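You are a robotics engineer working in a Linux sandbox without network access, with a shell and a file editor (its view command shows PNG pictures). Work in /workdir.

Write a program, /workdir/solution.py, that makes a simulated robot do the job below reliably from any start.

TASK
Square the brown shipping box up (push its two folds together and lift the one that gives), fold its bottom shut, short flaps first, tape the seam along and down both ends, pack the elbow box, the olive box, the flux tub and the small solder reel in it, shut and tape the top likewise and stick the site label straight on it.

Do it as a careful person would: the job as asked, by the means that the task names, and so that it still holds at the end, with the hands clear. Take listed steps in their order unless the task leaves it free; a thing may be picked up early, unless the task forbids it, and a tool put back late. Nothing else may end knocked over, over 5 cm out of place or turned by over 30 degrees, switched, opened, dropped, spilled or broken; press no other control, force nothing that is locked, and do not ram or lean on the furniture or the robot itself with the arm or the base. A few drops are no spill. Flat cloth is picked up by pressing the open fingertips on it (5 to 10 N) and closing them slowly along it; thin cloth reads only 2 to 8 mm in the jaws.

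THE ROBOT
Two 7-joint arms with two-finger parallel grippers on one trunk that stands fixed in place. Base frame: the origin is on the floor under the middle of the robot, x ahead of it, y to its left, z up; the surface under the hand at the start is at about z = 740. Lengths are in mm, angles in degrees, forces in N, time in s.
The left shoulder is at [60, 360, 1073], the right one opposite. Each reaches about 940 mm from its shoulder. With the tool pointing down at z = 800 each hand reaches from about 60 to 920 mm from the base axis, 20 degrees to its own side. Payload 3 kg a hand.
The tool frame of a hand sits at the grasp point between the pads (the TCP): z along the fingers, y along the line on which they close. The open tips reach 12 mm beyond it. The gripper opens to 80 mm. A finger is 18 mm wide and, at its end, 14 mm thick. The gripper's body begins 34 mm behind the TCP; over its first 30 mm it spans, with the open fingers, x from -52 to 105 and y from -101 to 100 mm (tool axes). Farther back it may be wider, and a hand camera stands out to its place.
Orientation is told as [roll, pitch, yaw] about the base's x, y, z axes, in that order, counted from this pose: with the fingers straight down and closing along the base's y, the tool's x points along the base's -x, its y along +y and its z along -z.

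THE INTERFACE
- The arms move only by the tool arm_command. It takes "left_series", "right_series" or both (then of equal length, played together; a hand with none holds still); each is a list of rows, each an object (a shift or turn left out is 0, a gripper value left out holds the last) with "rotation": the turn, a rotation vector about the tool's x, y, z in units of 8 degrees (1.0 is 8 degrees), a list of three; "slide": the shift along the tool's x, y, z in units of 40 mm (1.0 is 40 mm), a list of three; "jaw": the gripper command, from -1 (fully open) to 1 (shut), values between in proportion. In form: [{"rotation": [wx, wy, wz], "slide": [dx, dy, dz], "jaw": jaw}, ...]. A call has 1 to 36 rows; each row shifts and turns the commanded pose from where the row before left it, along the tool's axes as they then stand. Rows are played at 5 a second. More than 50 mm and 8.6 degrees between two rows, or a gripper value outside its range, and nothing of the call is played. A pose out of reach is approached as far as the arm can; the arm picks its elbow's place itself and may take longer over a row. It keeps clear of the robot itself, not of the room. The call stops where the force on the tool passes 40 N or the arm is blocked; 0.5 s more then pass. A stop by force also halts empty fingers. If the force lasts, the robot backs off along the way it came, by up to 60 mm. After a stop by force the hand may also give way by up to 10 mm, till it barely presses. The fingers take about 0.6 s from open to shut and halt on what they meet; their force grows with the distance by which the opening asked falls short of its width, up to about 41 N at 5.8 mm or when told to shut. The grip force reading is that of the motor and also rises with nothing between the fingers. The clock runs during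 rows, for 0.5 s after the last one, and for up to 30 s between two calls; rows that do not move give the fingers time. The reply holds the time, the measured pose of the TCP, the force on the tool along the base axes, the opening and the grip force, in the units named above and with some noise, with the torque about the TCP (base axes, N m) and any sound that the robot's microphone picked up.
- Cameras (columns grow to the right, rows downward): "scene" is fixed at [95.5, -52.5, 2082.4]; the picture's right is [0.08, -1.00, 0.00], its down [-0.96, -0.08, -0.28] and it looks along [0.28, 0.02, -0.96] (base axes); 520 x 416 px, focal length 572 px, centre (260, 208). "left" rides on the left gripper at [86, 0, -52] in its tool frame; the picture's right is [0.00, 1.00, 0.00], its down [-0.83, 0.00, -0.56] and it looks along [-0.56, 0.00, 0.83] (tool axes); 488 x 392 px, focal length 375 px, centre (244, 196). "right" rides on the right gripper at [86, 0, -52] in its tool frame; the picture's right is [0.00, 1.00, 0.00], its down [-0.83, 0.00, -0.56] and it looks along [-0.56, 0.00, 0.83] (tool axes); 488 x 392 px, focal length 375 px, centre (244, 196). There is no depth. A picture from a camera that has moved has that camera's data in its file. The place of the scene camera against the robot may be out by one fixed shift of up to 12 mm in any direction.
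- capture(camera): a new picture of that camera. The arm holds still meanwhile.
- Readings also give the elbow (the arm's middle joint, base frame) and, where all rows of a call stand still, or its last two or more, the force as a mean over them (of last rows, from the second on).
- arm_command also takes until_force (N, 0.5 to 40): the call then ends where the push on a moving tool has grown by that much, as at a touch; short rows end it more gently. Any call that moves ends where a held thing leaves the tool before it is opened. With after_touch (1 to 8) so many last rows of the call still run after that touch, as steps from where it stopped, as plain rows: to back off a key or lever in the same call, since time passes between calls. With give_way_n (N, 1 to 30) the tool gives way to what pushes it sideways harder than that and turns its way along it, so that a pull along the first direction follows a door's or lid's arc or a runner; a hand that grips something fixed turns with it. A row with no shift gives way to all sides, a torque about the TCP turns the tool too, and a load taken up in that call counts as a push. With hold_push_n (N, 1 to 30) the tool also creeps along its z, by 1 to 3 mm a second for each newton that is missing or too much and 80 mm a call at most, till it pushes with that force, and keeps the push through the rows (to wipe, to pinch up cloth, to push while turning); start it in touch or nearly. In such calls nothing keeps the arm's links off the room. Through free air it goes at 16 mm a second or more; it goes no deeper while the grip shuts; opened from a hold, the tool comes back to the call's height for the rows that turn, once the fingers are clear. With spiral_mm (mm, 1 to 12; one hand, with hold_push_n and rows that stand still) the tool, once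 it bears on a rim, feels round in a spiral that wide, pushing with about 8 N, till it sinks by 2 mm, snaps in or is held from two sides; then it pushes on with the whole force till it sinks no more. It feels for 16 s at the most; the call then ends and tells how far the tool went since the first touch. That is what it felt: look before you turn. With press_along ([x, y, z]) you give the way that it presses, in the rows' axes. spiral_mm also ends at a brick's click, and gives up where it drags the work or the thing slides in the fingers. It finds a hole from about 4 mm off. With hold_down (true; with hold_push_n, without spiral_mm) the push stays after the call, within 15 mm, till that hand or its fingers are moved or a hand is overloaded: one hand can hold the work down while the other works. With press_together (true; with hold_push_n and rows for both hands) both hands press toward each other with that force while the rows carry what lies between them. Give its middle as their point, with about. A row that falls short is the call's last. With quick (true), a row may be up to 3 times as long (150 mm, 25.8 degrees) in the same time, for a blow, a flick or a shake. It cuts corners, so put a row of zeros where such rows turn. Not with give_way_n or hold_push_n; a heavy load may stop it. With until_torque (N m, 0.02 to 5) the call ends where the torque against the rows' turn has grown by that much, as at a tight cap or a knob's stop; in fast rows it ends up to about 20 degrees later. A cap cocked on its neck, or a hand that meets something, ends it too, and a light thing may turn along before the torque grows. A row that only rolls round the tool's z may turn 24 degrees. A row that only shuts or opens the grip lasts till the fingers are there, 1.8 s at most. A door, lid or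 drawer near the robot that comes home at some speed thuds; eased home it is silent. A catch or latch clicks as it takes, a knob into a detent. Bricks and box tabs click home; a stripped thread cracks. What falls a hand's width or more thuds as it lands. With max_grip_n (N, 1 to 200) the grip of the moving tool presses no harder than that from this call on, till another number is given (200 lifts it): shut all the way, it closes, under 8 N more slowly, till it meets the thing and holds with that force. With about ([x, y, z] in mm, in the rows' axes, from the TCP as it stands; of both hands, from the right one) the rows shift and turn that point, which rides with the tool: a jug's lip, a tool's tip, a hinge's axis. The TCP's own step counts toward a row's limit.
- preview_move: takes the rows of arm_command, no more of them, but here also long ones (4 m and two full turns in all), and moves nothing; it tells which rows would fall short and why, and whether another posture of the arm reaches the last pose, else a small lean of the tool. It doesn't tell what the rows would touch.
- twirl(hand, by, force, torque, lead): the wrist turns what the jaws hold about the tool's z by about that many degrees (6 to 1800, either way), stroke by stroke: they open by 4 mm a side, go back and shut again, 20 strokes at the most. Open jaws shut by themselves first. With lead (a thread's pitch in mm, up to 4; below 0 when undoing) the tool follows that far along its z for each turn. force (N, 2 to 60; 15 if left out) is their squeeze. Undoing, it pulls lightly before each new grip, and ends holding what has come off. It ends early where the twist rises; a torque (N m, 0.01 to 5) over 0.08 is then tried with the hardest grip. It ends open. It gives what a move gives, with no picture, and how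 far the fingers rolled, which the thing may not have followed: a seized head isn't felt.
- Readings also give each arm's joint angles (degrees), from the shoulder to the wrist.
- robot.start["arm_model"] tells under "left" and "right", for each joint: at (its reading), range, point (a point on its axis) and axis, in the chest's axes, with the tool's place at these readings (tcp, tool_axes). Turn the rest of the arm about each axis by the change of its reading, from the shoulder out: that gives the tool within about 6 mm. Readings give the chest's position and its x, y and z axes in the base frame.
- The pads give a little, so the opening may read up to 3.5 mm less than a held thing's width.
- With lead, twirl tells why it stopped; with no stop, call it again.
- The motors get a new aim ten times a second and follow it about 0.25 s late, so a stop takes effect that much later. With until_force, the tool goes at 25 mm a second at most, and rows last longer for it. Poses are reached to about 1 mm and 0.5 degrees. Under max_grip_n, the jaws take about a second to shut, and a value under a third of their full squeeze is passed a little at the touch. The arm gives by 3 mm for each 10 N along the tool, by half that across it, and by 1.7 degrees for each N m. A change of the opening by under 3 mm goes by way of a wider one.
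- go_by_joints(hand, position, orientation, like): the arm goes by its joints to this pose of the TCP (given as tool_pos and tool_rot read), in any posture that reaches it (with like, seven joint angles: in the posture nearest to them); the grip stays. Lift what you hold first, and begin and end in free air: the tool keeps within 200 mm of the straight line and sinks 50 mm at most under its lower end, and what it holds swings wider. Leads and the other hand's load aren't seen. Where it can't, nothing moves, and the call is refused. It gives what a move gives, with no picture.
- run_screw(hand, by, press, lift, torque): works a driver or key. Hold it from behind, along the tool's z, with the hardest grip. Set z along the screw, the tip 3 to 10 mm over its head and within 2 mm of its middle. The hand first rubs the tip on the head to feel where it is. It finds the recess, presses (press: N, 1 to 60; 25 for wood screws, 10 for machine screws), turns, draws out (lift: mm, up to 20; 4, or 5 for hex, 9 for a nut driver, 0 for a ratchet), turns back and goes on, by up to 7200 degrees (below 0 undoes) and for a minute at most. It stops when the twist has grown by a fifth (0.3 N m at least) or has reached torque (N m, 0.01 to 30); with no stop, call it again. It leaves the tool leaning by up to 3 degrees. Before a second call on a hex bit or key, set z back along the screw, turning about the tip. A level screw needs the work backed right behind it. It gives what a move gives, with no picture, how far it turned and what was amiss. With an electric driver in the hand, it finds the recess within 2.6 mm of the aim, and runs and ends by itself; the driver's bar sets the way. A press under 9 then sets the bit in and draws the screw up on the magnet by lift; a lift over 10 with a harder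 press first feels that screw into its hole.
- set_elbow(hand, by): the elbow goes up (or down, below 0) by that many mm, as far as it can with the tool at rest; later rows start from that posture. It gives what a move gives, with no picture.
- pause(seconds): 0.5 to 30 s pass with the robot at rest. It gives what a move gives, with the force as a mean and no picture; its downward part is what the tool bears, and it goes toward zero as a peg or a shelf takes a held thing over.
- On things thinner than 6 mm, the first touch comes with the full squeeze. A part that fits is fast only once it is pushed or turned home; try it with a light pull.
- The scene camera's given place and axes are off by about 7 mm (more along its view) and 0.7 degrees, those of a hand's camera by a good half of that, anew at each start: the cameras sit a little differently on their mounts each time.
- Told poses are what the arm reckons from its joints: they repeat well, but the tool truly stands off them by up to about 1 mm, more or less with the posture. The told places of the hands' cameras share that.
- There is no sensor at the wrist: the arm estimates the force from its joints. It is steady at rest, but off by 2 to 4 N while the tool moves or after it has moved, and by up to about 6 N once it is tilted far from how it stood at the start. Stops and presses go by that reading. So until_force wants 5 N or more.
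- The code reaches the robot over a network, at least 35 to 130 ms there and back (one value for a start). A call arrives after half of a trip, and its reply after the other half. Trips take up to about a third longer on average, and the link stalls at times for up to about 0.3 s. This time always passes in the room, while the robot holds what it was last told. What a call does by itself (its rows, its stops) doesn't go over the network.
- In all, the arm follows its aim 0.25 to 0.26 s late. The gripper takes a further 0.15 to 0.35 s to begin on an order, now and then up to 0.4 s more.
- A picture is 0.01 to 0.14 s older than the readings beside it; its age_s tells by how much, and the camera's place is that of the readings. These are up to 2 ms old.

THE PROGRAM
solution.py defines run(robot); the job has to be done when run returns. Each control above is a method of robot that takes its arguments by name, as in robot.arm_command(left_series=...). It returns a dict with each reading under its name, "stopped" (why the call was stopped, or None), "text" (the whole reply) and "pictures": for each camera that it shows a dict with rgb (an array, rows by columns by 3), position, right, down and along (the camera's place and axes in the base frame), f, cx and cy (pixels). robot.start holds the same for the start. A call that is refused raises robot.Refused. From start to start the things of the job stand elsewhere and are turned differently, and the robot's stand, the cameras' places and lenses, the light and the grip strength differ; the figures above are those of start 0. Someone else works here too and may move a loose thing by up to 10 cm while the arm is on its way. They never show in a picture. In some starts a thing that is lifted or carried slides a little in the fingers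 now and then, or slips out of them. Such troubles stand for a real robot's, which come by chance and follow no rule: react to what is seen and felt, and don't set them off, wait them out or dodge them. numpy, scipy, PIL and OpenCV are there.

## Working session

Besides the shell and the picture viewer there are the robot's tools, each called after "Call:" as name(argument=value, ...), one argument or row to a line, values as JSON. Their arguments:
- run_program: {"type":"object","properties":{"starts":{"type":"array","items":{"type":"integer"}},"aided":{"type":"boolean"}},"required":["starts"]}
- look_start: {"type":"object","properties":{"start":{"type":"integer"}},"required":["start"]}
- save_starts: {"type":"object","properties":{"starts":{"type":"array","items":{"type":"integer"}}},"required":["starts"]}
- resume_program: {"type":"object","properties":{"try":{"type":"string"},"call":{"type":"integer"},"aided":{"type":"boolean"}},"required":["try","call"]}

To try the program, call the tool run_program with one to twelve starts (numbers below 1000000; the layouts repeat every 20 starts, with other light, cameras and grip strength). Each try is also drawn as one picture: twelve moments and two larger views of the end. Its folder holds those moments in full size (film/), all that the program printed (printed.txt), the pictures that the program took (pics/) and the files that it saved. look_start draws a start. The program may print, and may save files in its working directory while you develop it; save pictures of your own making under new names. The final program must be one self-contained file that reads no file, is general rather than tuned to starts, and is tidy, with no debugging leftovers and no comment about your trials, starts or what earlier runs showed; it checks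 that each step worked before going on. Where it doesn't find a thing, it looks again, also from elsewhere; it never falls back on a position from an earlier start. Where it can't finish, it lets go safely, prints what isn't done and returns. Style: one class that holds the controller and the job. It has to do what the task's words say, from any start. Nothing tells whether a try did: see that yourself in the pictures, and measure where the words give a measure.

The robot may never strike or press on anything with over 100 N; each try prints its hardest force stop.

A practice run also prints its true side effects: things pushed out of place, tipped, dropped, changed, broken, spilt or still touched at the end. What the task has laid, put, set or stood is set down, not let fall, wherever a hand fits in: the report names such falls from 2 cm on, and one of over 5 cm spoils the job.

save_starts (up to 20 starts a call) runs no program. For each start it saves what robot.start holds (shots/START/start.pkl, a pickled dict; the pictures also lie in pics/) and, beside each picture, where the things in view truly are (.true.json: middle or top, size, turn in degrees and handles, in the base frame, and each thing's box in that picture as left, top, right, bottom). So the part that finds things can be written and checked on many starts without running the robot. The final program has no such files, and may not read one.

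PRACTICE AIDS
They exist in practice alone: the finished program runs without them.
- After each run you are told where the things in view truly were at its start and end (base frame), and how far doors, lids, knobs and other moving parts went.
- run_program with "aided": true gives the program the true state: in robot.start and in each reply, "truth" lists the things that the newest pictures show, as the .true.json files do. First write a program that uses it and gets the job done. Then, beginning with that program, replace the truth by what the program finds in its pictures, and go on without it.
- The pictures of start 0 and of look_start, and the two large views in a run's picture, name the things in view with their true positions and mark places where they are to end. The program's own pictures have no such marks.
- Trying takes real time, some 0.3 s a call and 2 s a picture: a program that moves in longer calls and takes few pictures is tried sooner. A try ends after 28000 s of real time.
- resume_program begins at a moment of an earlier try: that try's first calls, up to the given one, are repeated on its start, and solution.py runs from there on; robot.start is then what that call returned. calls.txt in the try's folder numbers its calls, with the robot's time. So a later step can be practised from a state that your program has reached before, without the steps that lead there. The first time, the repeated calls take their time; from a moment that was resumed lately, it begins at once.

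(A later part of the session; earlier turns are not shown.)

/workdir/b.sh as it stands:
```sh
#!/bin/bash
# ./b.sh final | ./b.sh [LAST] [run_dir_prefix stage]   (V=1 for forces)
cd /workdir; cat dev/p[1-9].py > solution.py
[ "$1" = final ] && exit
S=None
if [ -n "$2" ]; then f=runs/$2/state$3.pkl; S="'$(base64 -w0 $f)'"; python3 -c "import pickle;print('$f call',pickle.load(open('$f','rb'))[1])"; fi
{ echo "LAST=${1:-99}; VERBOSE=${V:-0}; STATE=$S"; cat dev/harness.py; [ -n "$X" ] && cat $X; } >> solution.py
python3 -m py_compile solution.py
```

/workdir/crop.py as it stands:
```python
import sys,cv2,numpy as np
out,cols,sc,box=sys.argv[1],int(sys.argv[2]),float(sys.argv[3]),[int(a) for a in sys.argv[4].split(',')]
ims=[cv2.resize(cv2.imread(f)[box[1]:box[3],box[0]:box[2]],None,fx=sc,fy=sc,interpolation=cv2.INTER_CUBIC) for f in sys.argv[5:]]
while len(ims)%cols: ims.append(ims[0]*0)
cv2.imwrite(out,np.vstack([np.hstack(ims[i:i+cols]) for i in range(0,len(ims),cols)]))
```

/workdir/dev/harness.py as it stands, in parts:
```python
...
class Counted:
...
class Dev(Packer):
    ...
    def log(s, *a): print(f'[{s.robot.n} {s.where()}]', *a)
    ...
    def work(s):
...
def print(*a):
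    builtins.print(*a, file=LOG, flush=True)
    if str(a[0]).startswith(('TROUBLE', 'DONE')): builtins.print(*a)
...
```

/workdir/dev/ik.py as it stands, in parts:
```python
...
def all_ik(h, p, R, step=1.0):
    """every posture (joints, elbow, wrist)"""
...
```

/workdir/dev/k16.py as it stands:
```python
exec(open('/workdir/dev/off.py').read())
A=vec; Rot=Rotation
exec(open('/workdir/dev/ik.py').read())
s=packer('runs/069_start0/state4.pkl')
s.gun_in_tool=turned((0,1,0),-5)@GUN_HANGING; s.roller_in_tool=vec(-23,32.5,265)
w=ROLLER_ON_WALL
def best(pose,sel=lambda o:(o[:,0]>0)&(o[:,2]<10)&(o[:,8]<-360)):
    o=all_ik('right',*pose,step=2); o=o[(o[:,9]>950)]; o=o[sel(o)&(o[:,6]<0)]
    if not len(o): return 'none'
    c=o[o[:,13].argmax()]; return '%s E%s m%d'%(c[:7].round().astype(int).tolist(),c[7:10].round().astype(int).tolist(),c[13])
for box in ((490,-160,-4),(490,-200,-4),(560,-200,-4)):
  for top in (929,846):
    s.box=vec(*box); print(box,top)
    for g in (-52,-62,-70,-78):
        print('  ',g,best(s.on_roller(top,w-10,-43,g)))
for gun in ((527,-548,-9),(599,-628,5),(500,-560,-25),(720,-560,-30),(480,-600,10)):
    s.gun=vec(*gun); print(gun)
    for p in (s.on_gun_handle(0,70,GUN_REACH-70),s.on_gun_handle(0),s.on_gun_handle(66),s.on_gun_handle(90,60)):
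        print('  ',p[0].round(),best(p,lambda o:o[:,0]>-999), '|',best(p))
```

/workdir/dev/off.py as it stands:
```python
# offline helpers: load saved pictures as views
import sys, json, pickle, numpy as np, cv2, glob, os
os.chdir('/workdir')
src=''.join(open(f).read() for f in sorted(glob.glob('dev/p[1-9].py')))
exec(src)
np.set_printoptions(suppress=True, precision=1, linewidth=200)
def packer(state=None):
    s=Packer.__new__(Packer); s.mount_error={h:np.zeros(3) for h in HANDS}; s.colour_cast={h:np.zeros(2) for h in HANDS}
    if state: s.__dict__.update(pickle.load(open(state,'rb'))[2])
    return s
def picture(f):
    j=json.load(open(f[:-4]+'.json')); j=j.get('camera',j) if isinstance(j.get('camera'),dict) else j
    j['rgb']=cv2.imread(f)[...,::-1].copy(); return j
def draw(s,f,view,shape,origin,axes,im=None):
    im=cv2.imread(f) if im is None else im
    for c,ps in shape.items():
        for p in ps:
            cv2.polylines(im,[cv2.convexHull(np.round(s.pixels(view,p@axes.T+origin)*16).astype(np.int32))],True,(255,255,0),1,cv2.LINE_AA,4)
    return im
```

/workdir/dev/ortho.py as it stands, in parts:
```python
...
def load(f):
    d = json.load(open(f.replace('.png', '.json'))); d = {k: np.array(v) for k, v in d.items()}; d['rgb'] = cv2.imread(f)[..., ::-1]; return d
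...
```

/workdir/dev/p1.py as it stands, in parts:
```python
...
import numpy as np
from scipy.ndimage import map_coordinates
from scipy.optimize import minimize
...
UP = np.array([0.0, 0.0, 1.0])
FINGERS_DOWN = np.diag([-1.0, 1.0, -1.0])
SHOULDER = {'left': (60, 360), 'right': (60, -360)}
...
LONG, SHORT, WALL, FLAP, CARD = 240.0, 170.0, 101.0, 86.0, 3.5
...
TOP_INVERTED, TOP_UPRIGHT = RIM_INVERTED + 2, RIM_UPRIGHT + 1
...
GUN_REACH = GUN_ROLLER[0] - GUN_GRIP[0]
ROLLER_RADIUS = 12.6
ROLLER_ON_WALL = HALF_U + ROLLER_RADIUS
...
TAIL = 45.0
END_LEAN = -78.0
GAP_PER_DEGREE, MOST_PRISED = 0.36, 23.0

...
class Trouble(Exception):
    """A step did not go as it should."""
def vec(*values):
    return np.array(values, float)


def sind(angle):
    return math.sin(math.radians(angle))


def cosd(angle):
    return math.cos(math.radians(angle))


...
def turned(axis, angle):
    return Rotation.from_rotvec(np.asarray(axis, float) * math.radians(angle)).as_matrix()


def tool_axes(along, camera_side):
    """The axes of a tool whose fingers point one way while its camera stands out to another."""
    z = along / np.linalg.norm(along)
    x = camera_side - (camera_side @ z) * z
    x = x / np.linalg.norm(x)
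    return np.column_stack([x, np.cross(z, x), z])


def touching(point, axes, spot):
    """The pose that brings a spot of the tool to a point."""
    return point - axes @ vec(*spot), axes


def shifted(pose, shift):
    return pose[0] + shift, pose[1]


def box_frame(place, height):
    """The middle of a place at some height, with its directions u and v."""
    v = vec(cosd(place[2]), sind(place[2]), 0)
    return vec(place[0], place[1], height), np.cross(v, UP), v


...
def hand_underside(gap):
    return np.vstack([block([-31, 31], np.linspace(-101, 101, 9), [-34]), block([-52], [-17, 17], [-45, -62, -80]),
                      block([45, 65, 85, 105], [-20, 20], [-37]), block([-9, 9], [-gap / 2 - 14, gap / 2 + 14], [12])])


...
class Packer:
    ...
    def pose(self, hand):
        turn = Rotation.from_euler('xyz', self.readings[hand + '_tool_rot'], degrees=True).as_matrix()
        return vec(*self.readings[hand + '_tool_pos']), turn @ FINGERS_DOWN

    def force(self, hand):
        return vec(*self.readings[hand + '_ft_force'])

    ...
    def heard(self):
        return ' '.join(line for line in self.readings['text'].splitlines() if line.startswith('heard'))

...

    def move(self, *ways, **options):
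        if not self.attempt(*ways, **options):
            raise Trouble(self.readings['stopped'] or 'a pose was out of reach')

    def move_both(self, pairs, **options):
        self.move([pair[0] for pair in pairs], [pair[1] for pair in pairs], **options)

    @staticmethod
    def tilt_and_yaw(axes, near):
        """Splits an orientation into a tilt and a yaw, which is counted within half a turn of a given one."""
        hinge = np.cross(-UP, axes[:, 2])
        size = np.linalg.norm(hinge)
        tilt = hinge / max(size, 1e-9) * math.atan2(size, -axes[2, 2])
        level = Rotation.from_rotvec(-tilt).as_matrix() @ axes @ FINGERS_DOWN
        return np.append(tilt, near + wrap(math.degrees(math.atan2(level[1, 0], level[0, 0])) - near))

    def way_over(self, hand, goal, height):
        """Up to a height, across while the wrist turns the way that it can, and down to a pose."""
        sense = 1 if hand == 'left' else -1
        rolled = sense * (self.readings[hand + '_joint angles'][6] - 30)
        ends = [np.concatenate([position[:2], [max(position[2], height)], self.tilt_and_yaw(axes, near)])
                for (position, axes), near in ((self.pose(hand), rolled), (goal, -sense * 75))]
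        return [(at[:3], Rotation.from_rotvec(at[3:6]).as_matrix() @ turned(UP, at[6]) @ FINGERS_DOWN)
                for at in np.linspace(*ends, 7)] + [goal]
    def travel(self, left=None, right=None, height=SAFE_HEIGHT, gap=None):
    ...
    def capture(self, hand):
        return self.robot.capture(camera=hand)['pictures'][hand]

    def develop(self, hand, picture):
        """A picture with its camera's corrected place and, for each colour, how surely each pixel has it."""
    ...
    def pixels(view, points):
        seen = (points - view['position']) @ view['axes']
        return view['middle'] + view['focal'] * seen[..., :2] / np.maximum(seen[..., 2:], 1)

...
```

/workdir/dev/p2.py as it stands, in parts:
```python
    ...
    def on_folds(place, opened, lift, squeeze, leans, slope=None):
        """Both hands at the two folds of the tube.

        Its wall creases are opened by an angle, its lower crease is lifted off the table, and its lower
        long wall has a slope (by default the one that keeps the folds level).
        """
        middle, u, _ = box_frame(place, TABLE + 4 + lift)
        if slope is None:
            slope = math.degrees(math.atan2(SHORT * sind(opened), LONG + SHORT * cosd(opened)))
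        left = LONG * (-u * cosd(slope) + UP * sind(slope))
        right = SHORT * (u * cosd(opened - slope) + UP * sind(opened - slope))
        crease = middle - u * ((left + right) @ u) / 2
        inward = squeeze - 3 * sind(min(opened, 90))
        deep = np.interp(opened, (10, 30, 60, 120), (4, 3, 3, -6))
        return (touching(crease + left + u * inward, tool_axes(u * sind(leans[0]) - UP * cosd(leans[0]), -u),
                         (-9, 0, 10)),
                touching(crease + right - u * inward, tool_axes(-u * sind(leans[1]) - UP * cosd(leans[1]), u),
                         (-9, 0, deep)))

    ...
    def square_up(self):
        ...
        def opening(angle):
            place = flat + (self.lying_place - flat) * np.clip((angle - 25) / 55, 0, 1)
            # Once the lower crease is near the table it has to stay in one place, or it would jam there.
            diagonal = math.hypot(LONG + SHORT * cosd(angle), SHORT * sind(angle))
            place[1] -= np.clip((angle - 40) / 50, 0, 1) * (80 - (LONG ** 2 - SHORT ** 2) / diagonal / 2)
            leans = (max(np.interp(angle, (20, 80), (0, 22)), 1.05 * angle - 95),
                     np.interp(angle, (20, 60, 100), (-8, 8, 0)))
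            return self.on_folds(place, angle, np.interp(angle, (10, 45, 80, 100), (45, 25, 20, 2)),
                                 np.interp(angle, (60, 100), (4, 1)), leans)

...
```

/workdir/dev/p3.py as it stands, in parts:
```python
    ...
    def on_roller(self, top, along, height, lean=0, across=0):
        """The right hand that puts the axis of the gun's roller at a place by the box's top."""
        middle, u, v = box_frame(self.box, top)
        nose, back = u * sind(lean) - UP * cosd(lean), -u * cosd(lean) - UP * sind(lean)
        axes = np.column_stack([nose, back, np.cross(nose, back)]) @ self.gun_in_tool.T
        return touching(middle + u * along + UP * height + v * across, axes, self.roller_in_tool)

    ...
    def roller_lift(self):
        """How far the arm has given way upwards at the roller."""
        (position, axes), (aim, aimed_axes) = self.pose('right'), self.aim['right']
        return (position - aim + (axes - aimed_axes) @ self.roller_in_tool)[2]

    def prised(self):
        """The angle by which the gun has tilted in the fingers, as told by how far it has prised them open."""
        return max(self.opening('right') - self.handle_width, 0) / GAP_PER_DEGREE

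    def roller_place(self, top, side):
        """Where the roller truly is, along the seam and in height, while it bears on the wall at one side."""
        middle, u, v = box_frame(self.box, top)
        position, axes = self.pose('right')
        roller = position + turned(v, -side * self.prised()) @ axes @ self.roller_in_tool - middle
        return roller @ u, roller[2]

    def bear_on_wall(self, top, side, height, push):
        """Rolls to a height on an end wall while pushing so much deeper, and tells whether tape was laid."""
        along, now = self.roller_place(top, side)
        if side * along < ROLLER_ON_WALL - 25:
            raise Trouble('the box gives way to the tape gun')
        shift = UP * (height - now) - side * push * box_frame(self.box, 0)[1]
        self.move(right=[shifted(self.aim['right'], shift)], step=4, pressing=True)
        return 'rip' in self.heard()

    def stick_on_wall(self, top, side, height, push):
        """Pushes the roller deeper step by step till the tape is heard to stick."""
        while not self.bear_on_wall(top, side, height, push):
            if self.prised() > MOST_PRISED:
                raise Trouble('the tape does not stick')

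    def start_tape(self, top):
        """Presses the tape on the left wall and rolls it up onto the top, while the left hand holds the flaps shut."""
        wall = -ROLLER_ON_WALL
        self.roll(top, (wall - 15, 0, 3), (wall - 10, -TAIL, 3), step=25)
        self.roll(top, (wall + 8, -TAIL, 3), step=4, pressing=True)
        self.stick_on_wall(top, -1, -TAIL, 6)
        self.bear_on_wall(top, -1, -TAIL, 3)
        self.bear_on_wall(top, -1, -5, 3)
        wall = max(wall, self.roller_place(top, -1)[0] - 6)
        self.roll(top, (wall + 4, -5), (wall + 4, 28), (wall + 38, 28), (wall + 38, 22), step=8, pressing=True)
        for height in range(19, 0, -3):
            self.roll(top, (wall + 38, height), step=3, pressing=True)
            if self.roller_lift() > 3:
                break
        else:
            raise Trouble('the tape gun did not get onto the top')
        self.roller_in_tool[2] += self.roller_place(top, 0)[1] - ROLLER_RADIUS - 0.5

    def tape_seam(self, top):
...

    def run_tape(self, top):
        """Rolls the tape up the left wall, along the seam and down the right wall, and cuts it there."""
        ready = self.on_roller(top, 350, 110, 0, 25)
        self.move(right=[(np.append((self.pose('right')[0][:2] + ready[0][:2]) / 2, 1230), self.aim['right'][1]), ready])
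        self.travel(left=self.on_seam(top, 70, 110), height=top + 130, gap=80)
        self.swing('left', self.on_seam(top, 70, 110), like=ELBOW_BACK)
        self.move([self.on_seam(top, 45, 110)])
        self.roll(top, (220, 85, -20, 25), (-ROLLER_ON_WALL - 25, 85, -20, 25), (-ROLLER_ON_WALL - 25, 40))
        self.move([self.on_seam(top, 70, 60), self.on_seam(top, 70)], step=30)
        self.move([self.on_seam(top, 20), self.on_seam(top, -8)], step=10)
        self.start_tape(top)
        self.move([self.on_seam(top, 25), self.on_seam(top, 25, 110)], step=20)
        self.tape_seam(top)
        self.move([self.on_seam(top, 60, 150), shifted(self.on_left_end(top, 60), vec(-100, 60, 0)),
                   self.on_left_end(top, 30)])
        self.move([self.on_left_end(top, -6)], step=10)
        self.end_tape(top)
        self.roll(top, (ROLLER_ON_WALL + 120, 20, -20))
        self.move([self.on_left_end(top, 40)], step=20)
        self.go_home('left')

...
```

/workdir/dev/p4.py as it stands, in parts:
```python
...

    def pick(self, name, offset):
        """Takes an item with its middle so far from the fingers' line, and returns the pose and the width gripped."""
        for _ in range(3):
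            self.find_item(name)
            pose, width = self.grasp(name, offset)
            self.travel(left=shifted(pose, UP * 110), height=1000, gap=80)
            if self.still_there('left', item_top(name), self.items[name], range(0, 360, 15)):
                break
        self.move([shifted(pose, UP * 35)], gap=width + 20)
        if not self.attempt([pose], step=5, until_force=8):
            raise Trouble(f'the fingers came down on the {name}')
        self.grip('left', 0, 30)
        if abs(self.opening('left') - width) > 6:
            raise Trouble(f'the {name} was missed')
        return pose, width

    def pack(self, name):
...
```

View /workdir/v/a.png

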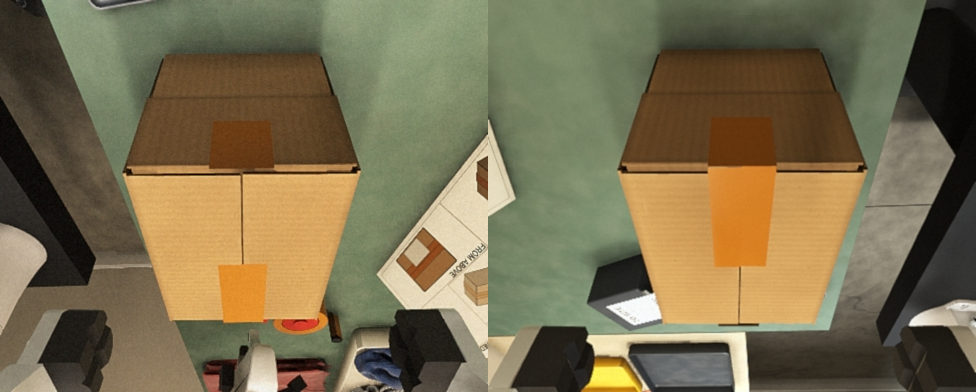

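```bash
cd /workdir; cat > dev/x.py <<'E'
class X(Dev):
    def snap(s, tag):
        im = s.capture('right'); rgb = im['rgb'].copy(); view = s.develop('right', im)
        position, axes = s.pose('right'); m, u, v = box_frame(s.box, TOP_INVERTED)
        c = position + axes @ s.roller_in_tool
        cv2.circle(rgb, tuple(s.pixels(view, c + v * 25).astype(int)), 2, (0, 255, 255), -1)
        cv2.putText(rgb, f'{s.robot.n} {tag} p{s.prised():.0f}', (5, 200), 0, 0.6, (255, 255, 0), 2)
        cv2.imwrite(f'x{s.robot.n:03d}.png', rgb[..., ::-1])
    def bear_on_wall(s, top, side, *a):
        r = super().bear_on_wall(top, side, *a); s.k = getattr(s, 'k', 0) + 1
        if s.k % 3 == 0: s.snap('w')
        if side > 0 and s.prised() > 10: raise Trouble('enough')
        return r
    def roll(s, top, *places, **k):
        super().roll(top, *places, **k)
        if places[-1][0] > 100: s.snap('r')
def run(robot):
    X(Counted(robot)).work()
E
X=dev/x.py ./b.sh 5 086_start7 5
```

```text
runs/086_start7/state5.pkl call 62
```

Call:
resume_program(
  try="runs/086_start7",
  call=62,
)

```text
start 7: the program ran to its end; ended at 278 s after 70 calls; force stops 0; side effects: order box back bottom is still touched; order box front bottom is still touched; order gun is still touched; picture: runs/087_start7/film.png
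truly, at the start (base frame, mm): elbow box middle [401.0, 276.0, 764.0], turned -23.0 degrees; brown shipping box inside top [419.0, -178.0, 828.0], turned -64.0 degrees; olive box middle [456.0, 155.0, 760.0], turned -23.0 degrees; flux tub middle [493.0, 237.0, 764.0], turned -23.0 degrees; small solder reel middle [362.0, 194.0, 759.0], turned -23.0 degrees; site label middle [638.0, 89.0, 815.0], turned -62.0 degrees; order tray middle [425.0, 217.0, 746.0], turned -23.0 degrees; label feeder middle [661.0, 101.0, 777.0], turned -62.0 degrees; shipping box leaflet middle [831.0, -236.0, 873.0], turned -83.0 degrees; brown shipping box back top flap middle [618.0, -270.0, 752.0], turned to 0.0 degrees (shut 90.0, open 0.0); brown shipping box back wall middle [534.0, -311.0, 752.0], turned to 178.0 degrees (shut 90.0, open 0.0); brown shipping box front top flap middle [544.0, -117.0, 742.0], turned to 0.0 degrees (shut 90.0, open 0.0); brown shipping box left top flap middle [525.0, -87.0, 749.0], turned to 0.0 degrees (shut 90.0, open 0.0); brown shipping box left wall middle [444.0, -127.0, 749.0], turned to 2.0 degrees (shut 90.0, open 0.0); brown shipping box back bottom flap middle [449.0, -352.0, 752.0], turned to 0.0 degrees (shut 90.0, open 0.0); brown shipping box front bottom flap middle [375.0, -199.0, 742.0], turned to 0.0 degrees (shut 90.0, open 0.0)
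truly, at the end (base frame, mm): brown shipping box middle [405.0, -156.0, 876.0], turned -94.0 degrees; elbow box middle [401.0, 276.0, 764.0], turned -23.0 degrees; brown shipping box inside top [491.0, -162.0, 921.0], turned -94.0 degrees; olive box middle [456.0, 155.0, 760.0], turned -23.0 degrees; flux tub middle [493.0, 237.0, 764.0], turned -23.0 degrees; small solder reel middle [362.0, 194.0, 759.0], turned -23.0 degrees; site label middle [638.0, 89.0, 815.0], turned -62.0 degrees; brown shipping box left bottom flap middle [499.0, -81.0, 922.0], turned to 91.5 degrees (shut 90.0, open 0.0); brown shipping box back bottom flap middle [535.0, -160.0, 927.0], turned to 90.2 degrees (shut 90.0, open 0.0); brown shipping box front bottom flap middle [448.0, -159.0, 927.0], turned to 90.3 degrees (shut 90.0, open 0.0); brown shipping box back wall middle [578.0, -164.0, 876.0], turned to 88.3 degrees (shut 90.0, open 0.0); red tape gun middle [474.0, -405.0, 1013.0], turned 83.0 degrees; brown shipping box right bottom flap middle [484.0, -238.0, 922.0], turned to 91.2 degrees (shut 90.0, open 0.0); brown shipping box front top flap middle [405.0, -156.0, 783.0], turned to 0.7 degrees (shut 90.0, open 0.0); brown shipping box right wall middle [482.0, -281.0, 876.0], turned to 91.7 degrees (shut 90.0, open 0.0); brown shipping box right top flap middle [482.0, -281.0, 787.0], turned to -0.0 degrees (shut 90.0, open 0.0)
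truly, parts that move: brown shipping box back top flap turns from 90 (shut) to 0 (open) degrees: 0 at the start, -1.1 to 1.3 on the way, 1.3 at the end; brown shipping box back wall turns from 90 (shut) to 0 (open) degrees: 178 at the start, 49.6 to 178 on the way, 88.3 at the end; brown shipping box front top flap turns from 90 (shut) to 0 (open) degrees: 0 at the start, 0 to 2.8 on the way, 0.7 at the end; brown shipping box left top flap turns from 90 (shut) to 0 (open) degrees: 0 at the start, 0 to 0 on the way, 0 at the end; brown shipping box left wall turns from 90 (shut) to 0 (open) degrees: 2 at the start, 2 to 130.4 on the way, 91.7 at the end; brown shipping box back bottom flap turns from 90 (shut) to 0 (open) degrees: 0 at the start, 0 to 90.3 on the way, 90.2 at the end; brown shipping box front bottom flap turns from 90 (shut) to 0 (open) degrees: 0 at the start, 0 to 90.4 on the way, 90.3 at the end; brown shipping box left bottom flap turns from 90 (shut) to 0 (open) degrees: 0 at the start, 0 to 151 on the way, 91.5 at the end
TROUBLE tape its bottom enough ['tape_bottom:1020', 'tape:1014', 'run_tape:989', 'end_tape:964', 'stick_on_wall:920']
```

```bash
cd /workdir; sed -n '/sight_gun/,$p' runs/087_start7/log.txt | sed 's/bear_on_wall:[0-9]*//' | cut -c1-110 | grep -E 'rip|snap|roller' ; ls runs/087_start7/x*.png | wc -l; python3 crop.py v/a.png 4 0.9 60,0,400,220 runs/087_start7/x*.png
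```

```text
[76 sight_gun:1234] gun reach 266.6 [-29.   32.5 263. ] grip 24.2
[81 run_tape:980] roller [-161.1   40. ] [-159.1   38.8    1.5] 22.0 [ 1.5  0.1 -5.6] [ 0.3 -0.4  1.8] 
[84 start_tape:927] roller [-146.1  -45.     3. ] [-146.6  -44.6   -0.4] 22.0 [ 2.9 -0.3 -5.4] [ 1.4  2.2 17.9
[85 start_tape:928] roller [-128.1  -45.     3. ] [-133.7  -45.6   -0.4] 22.0 [ 3.2  2.1 -6.3] [ 1.7  2.1 17.9
[98 ]    wall (-45.0, 6) [-130.5  -44.5] pry 11.4 [ 1.8  4.8 -7.7] rip
[100 ]    wall (-5, 3) [-131.5   -5.2] pry 13.1 [ 1.8  5.7 -7.1] rip
[102 start_tape:933] roller [-98.1  22. ] [-97.1  22.4  -1. ] 21.9 [ 1.5  2.2 -5.2] [ 0.6  2.  18.1] 
[103 start_tape:935] roller [-98.1  19. ] [-97.1  20.   -1.1] 21.9 [ 1.3  2.1 -2.9] [ 0.8  1.9 17.8] rip
[104 start_tape:935] roller [-98.1  16. ] [-97.3  19.7  -1.1] 21.9 [0.9 2.7 3.6] [ 0.9  1.8 17.5] 
[106 tape_seam:944] roller [ 60.   7. -15.] [55.1 12.3  0.4] 22.0 [2.5 2.1 5.6] [-0.2  0.3  1. ] rip, rip, rip
[107 tape_seam:948] roller [116.2   6.  -18. ] [111.7  10.9   0.5] 22.4 [2.9 1.8 4.5] [0.1 0.4 0.4] rip
[111 end_tape:956] roller [112.   8. -78.] [112.4   7.7   0.4] 22.0 [ 1.6  1.1 -0.6] [-1.3  2.7 15.2] rip
[113 end_tape:959] roller [147.1  -2.  -78. ] [147.4  -2.2   0. ] 22.0 [ 4.2  1.5 -4.5] [-1.1  2.4 15.2] 
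11
```

View /workdir/v/a.png

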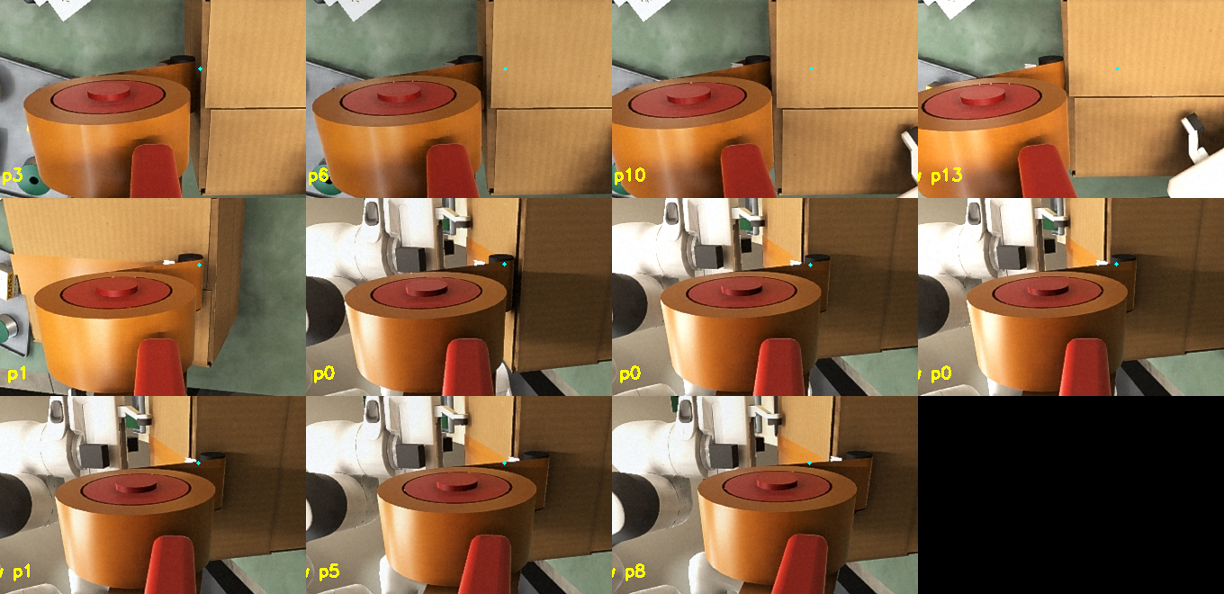

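```bash
cd /workdir; ls runs/087_start7/x*.png | tr '\n' ' '; python3 crop.py v/a.png 3 2.4 210,20,380,130 $(ls runs/087_start7/x*.png | tail -7 | grep -v xxx | sed -n '1,3p;5,7p')
```

```text
runs/087_start7/x089.png runs/087_start7/x093.png runs/087_start7/x097.png runs/087_start7/x101.png runs/087_start7/x108.png runs/087_start7/x112.png runs/087_start7/x114.png runs/087_start7/x118.png runs/087_start7/x122.png runs/087_start7/x126.png runs/087_start7/x130.png 
```

View /workdir/v/a.png

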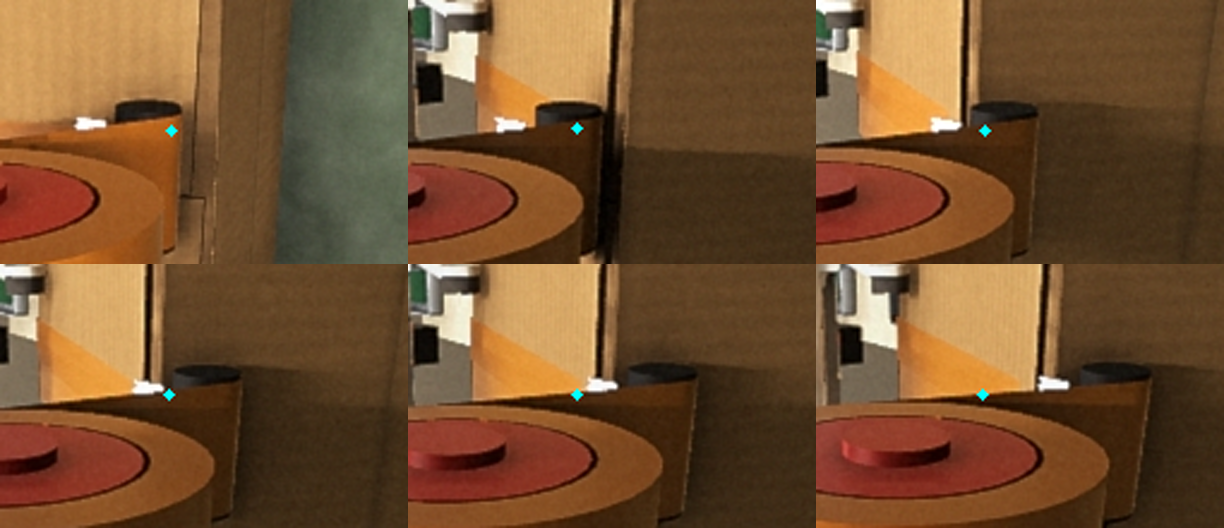

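```bash
cd /workdir; cat > dev/k22.py <<'E'
exec(open('/workdir/dev/k16.py').read().split('for box')[0])
for box in ((490,-160,-5),(490,-200,-5),(490,-200,2),(560,-160,-4)):
  for top in (929,846):
    s.box=vec(*box); print(box,top)
    for g,d,h in ((-78,0,-38),(-86,0,-38),(-90,0,-30),(-86,15,5)):
        p=s.on_roller(top,w+d,h,g); print('  ',g,d,h,best(p), 'low',int((hand_underside(22)@p[1].T+p[0])[:,2].min()))
s.box=vec(490,-160,0); s.lying_place=vec(490,-240,0)
for sh in (0,28):
  for angle,slope,*leans in ((130,44,41,0),(100,34,40,-5),(90,26,38,-10),(87,16,36,-10)):
    pass
for y in (-150,-176,-200):
    o=all_ik('left',*touching(vec(490,y,912),tool_axes(vec(0,-sind(41),-cosd(41)),vec(0,1,0)),(-9,0,10)),step=2); o=o[o[:,9]>1100]; print(y,o[o[:,13].argmax()].round())
E
python3 dev/k22.py | cut -c1-110
```

```text
(490, -160, -5) 929
   -78 0 -38 [57, -80, -98, 127, -6, 75, -191] E[-44, -667, 1115] m18 low 885
   -86 0 -38 [59, -84, -104, 123, -4, 78, -195] E[-36, -672, 1083] m14 low 843
   -90 0 -30 [60, -85, -107, 121, -2, 80, -197] E[-31, -674, 1074] m12 low 830
   -86 15 5 [58, -82, -100, 122, 0, 80, -193] E[-39, -670, 1104] m16 low 886
(490, -160, -5) 846
   -78 0 -38 [59, -85, -107, 125, -13, 73, -195] E[-34, -673, 1076] m13 low 802
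   -86 0 -38 [62, -90, -112, 118, -11, 78, -199] E[-23, -674, 1042] m8 low 760
   -90 0 -30 [63, -91, -114, 115, -8, 80, -201] E[-16, -675, 1032] m7 low 747
   -86 15 5 [60, -87, -108, 119, -7, 80, -197] E[-29, -674, 1063] m11 low 803
(490, -200, -5) 929
   -78 0 -38 [58, -81, -98, 120, -7, 80, -191] E[-37, -670, 1108] m17 low 885
   -86 0 -38 [60, -85, -104, 116, -4, 83, -195] E[-28, -675, 1080] m13 low 843
   -90 0 -30 [61, -86, -107, 114, -1, 85, -197] E[-22, -676, 1073] m12 low 830
   -86 15 5 [60, -82, -101, 114, 0, 86, -193] E[-29, -673, 1100] m16 low 886
(490, -200, -5) 846
   -78 0 -38 [60, -87, -106, 118, -14, 79, -195] E[-28, -674, 1069] m12 low 802
   -86 0 -38 [64, -88, -112, 111, -8, 83, -201] E[-10, -678, 1051] m7 low 760
   -90 0 -30 [64, -92, -113, 108, -8, 86, -201] E[-7, -677, 1030] m6 low 747
   -86 15 5 [62, -88, -107, 111, -7, 85, -197] E[-19, -677, 1059] m10 low 803
(490, -200, 2) 929
   -78 0 -38 [71, -80, -100, 108, -5, 87, -193] E[34, -683, 1112] m16 low 885
   -86 0 -38 [73, -86, -104, 103, -4, 91, -195] E[44, -686, 1074] m12 low 843
   -90 0 -30 [74, -86, -107, 101, 0, 92, -197] E[51, -686, 1069] m12 low 830
   -86 15 5 [73, -83, -101, 101, 0, 93, -193] E[45, -686, 1094] m15 low 886
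(490, -200, 2) 846
   -78 0 -38 [73, -86, -106, 105, -12, 86, -197] E[43, -686, 1071] m12 low 802
   -86 0 -38 [77, -90, -111, 98, -7, 90, -201] E[61, -685, 1043] m7 low 760
   -90 0 -30 [78, -91, -113, 95, -4, 93, -203] E[71, -684, 1036] m6 low 747
   -86 15 5 [76, -87, -108, 98, -4, 93, -199] E[59, -686, 1065] m10 low 803
(560, -160, -4) 929
   -78 0 -38 [71, -80, -99, 116, -4, 74, -191] E[34, -683, 1113] m18 low 885
   -86 0 -38 [73, -85, -104, 111, -1, 77, -195] E[41, -686, 1080] m13 low 843
   -90 0 -30 [74, -86, -106, 109, 1, 79, -197] E[46, -686, 1070] m12 low 830
   -86 15 5 [72, -82, -101, 110, 2, 80, -193] E[38, -685, 1101] m16 low 886
(560, -160, -4) 846
   -78 0 -38 [73, -86, -106, 113, -10, 72, -195] E[44, -686, 1073] m13 low 802
   -86 0 -38 [76, -89, -112, 106, -5, 77, -201] E[59, -686, 1049] m7 low 760
   -90 0 -30 [76, -93, -112, 103, -4, 80, -201] E[61, -683, 1027] m6 low 747
   -86 15 5 [74, -88, -107, 107, -4, 79, -197] E[49, -686, 1059] m10 low 803
-150 [  57.   24.  -10.  115.   79.   30. -109.  184.  197. 1327.  407.  -22. 1089.   59.]
-176 [  68.   28.  -21.  111.   82.   34. -107.  169.  169. 1314.  406.  -46. 1087.   63.]
-200 [  59.   30.   -9.  108.   76.   29. -103.  188.  173. 1308.  404.  -66. 1083.   62.]
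```

```bash
cd /workdir; python3 - <<'E'
p='dev/p3.py'; s=open(p).read()
a=s.index("    def roller_place(self, top, side):"); b=s.index("    def run_tape(self, top):")
s=s[:a]+'''    def roller_place(self, top, side):
        """Where the roller truly is, along the seam and in height, while it bears on the wall at one side."""
        middle, u, v = box_frame(self.box, top)
        position, axes = self.pose('right')
        tilt = abs(side) * PADS_GIVE + self.prised()
        roller = position + turned(v, -side * tilt) @ axes @ self.roller_in_tool - middle
        return roller @ u, roller[2]

    def bear_on_wall(self, top, side, height, push):
        """Goes to a height on an end wall while pushing so much deeper, and tells whether tape was laid.

        The fingers cannot hold much against the gun's long lever. On the left wall the hand leans to make up
        for what they yield; on the right wall the gun lies level and is jabbed, so that its own mass helps.
        """
        middle, u, v = box_frame(self.box, top)
        along, now = self.roller_place(top, side)
        if side * along < ROLLER_ON_WALL - 25:
            raise Trouble('the box gives way to the tape gun')
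        position, axes = self.aim['right']
        nose, roller = axes @ self.gun_in_tool[:, 0], middle + u * along + UP * now
        lean = END_LEAN if side > 0 else max(3, self.prised() - 6)
        turn = turned(v, math.degrees(math.atan2(nose @ u, -nose[2])) - lean)
        goal = roller + turn @ (position - roller) + UP * (height - now) - side * push * u, turn @ axes
        if side > 0:
            self.move(right=[shifted(goal, u * out) for out in (18, 18, 18, -6, 0)], pressing=True)
        else:
            self.move(right=[goal], step=4, pressing=True)
        return 'rip' in self.heard()

    def stick_on_wall(self, top, side, height, push):
        """Pushes the roller deeper step by step, and tells whether the tape was heard to stick."""
        while self.prised() < MOST_PRISED:
            if self.bear_on_wall(top, side, height, push):
                return True
        return False

    def start_tape(self, top):
        """Presses the tape on the left wall and rolls it up onto the top, while the left hand holds the flaps shut."""
        wall = -ROLLER_ON_WALL
        self.roll(top, (wall - 15, 0, 3), (wall - 10, -TAIL, 3), step=25)
        self.roll(top, (wall + 8, -TAIL, 3), step=4, pressing=True)
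        if not self.stick_on_wall(top, -1, -TAIL, 6):
            raise Trouble('the tape does not stick')
        self.bear_on_wall(top, -1, -28, 5)
        self.stick_on_wall(top, -1, -6, 4)
        wall = max(wall, self.roller_place(top, -1)[0])
        self.roll(top, (wall + 4, -5), (wall + 4, 30), step=8, pressing=True)
        landing = wall + 30 + GUN_REACH * sind(self.prised())
        self.roll(top, (landing, 30), (landing, 24), step=8, pressing=True)
        for height in range(21, 0, -3):
            self.roll(top, (landing, height), step=3, pressing=True)
            if self.roller_lift() > 3:
                break
        else:
            raise Trouble('the tape gun did not get onto the top')
        self.roller_in_tool[2] += self.roller_place(top, 0)[1] - ROLLER_RADIUS - 0.5

    def tape_seam(self, top):
        """Rolls along the seam with the handle about above the roller, so that the push does not tilt the gun."""
        self.roll(top, (-60, 8, -5), (0, 7.5, -10), (60, 7, -15), step=10, pressing=True)
        if 'rip' not in self.heard():
            raise Trouble('no tape was laid along the seam')
        behind = 60 - self.roller_place(top, -1)[0]
        self.roll(top, (107 + behind, 6, -18), step=10, pressing=True)

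    def end_tape(self, top):
        """Rolls the tape over the right edge and down the wall, and cuts it by raising the gun's handle."""
        wall = ROLLER_ON_WALL
        self.roll(top, (112, 7, END_LEAN), step=10, turn=4, pressing=True)
        on_top = self.force('right')[2]
        for beyond in (10, 20):
            self.roll(top, (118, 4, END_LEAN), (wall + beyond, 3, END_LEAN), step=4, pressing=True)
            if self.force('right')[2] < on_top - 1:
                break
        else:
            raise Trouble('the tape gun did not get off the top')
        self.stick_on_wall(top, 1, -9, 3)
        self.bear_on_wall(top, 1, -28, 1)
        self.stick_on_wall(top, 1, -TAIL, 2)
        wall = self.roller_place(top, 1)[0]
        self.roll(top, (wall - 8, -TAIL, -41), step=6, turn=3, pressing=True)
        self.roll(top, (wall + 65, -TAIL, -37), step=10, pressing=True)

'''+s[b:]
s=s.replace("self.roll(top, (118, 4, END_LEAN), (wall + beyond, 3, END_LEAN), step=4, pressing=True)","self.roll(top, (wall + beyond, 2, END_LEAN), step=4, pressing=True)")
open(p,'w').write(s)
p='dev/p1.py'; s=open(p).read()
s=s.replace("END_LEAN = -78.0\nGAP_PER_DEGREE, MOST_PRISED = 0.36, 23.0","END_LEAN = -82.0\nPADS_GIVE, GAP_PER_DEGREE, MOST_PRISED = 1.8, 0.36, 24.0")
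open(p,'w').write(s)

p='dev/p2.py'; s=open(p).read()
s=s.replace('''            # Once the lower crease is near the table it has to stay in one place, or it would jam there.
            diagonal = math.hypot(LONG + SHORT * cosd(angle), SHORT * sind(angle))
            place[1] -= np.clip((angle - 40) / 50, 0, 1) * (80 - (LONG ** 2 - SHORT ** 2) / diagonal / 2)
''','')
s=s.replace('''        crease = middle - u * ((left + right) @ u) / 2
''','''        crease = middle + u * np.interp(opened, (30, 85), (-(left + right) @ u / 2, 108))
''')
s=s.replace('''        long wall has a slope (by default the one that keeps the folds level).
''','''        long wall has a slope (by default the one that keeps the folds level). Once the tube is open, that
        crease stays in one place, since it would jam if it had to slide on the table.
''')
open(p,'w').write(s)

p='dev/p4.py'; s=open(p).read()
s=s.replace('''    def pick(self, name, offset):''','''    @staticmethod
    def over_item(pose, lift):
        """The left hand above its grasp; close to the shoulder it leans outwards, which the elbow needs."""
        outwards = np.append(pose[0][:2] - SHOULDER['left'], 0)
        distance = np.linalg.norm(outwards)
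        lean = np.clip((370 - distance) / 5, 0, 16) * min(lift / 50, 1)
        return pose[0] + UP * lift, turned(np.cross(UP, outwards / distance), lean) @ pose[1]

    def pick(self, name, offset):''')
s=s.replace("self.travel(left=shifted(pose, UP * 110), height=1000, gap=80)","self.travel(left=self.over_item(pose, 110), height=1000, gap=80)")
s=s.replace("self.move([shifted(pose, UP * 35)], gap=width + 20)","self.move([self.over_item(pose, 35)], step=25, gap=width + 20)")
s=s.replace('''            raise Trouble(f'the {name} was missed')
''','''            raise Trouble(f'the {name} was missed')
        self.move([self.over_item(pose, 50)], step=20)
''')
open(p,'w').write(s)
E
sed -i 's/^from scipy.ndimage/from scipy.ndimage/' dev/p1.py; python3 - <<'E'
exec(open('/workdir/dev/off.py').read())
p=(vec(351,348,765),FINGERS_DOWN); print(Packer.over_item(p,110))
E
./b.sh 5; ls runs/086_start{5,7,3}/state5.pkl; for s in 5 7 3; do grep '== 5' runs/086_start$s/log.txt; done
```

```text
(array([351., 348., 875.]), array([[-1. ,  0. , -0.3],
       [-0. ,  1. ,  0. ],
       [ 0.3,  0. , -1. ]]))
runs/086_start3/state5.pkl
runs/086_start5/state5.pkl
runs/086_start7/state5.pkl
== 5 tape its bottom (call 63)
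== 5 tape its bottom (call 62)
== 5 tape its bottom (call 63)
```

```bash
cd /workdir; python3 - <<'E'
import glob,re,pickle,numpy as np,json
for d in sorted(glob.glob('runs/0[6-9]*')):
    try: L=open(d+'/log.txt').read(); st=pickle.load(open(d+'/state1.pkl','rb'))[2]
    except Exception: continue
    ref={'box':st['box'],'tape gun':st['gun'],'label':st['label'],**st['items']}
    out=[]
    for k,p in ref.items():
        m=re.search(r'found %s \[([^\]]*)\]'%k,L)
        if m:
            q=np.array(m.group(1).split(),float)
            if np.hypot(*(q-p)[:2])>14: out.append((k,(q-p).round().tolist()))
    if out: print(d,out)
E
grep -il "someone\|moved" runs/08*/printed.txt runs/07*/printed.txt 2>/dev/null | head; ls runs/086_start0; grep -h 'left the tool' runs/0[6-9]*/log.txt | cut -c1-100
```

```text
runs/070_start0/printed.txt
runs/073_start5/printed.txt
calls.txt
film
film.png
log.txt
pics
printed.txt
solution.py
state0.pkl
state1.pkl
state10.pkl
state11.pkl
state2.pkl
state3.pkl
state4.pkl
state5.pkl
state6.pkl
state7.pkl
state8.pkl
state9.pkl
[185 travel:291] STOP stopped in row 7 (left hand): the held thing left the tool; the commanded pose
TROUBLE pack the flux tub stopped in row 7 (left hand): the held thing left the tool; the commanded 
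[185 grip:223] STOP stopped in row 1 (left hand): the held thing left the tool; the commanded pose i
[197 grip:223] STOP stopped in row 1 (left hand): the held thing left the tool; the commanded pose i
```

Call:
resume_program(
  try="runs/086_start5",
  call=0,
)

```text
refused: call: 1 to 104 in that try
```

```bash
cd /workdir; grep -i "someone\|moved" runs/070_start0/printed.txt runs/073_start5/printed.txt | cut -c1-260; cat > dev/stats.sh <<'E'
#!/bin/bash
# wall-phase digest of a run
for f in "$@"; do echo "-- $f $(grep -m1 -o 'grip [0-9.]*' $f/log.txt)"; awk '/wall \(/{ n++; if ($0 ~ /rip|snap/) { sub(/.*wall \(/,"("); print "   n=" n, $0; n=0 } next } /snap|TROUBLE|STOP.*limit|leant|out of reach|LIMIT/ {print substr($0,1,150)} /start_tape.*rip/ {print "   landed rip"}' $f/log.txt | sed 's/  */ /g'; done
E
chmod +x dev/stats.sh
```

```text
runs/070_start0/printed.txt:TROUBLE tape its bottom the right hand found no way: it found no way there; nothing moved ['tape_bottom:924', 'tape:918', 'run_tape:869', 'swing:1122']
runs/073_start5/printed.txt:TROUBLE turn it on its side the right hand found no way: it found no way there; nothing moved ['turn_on_its_side:694', 'quarter_turn:675', 'reach:314', 'travel:298', 'swing:1182']
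```

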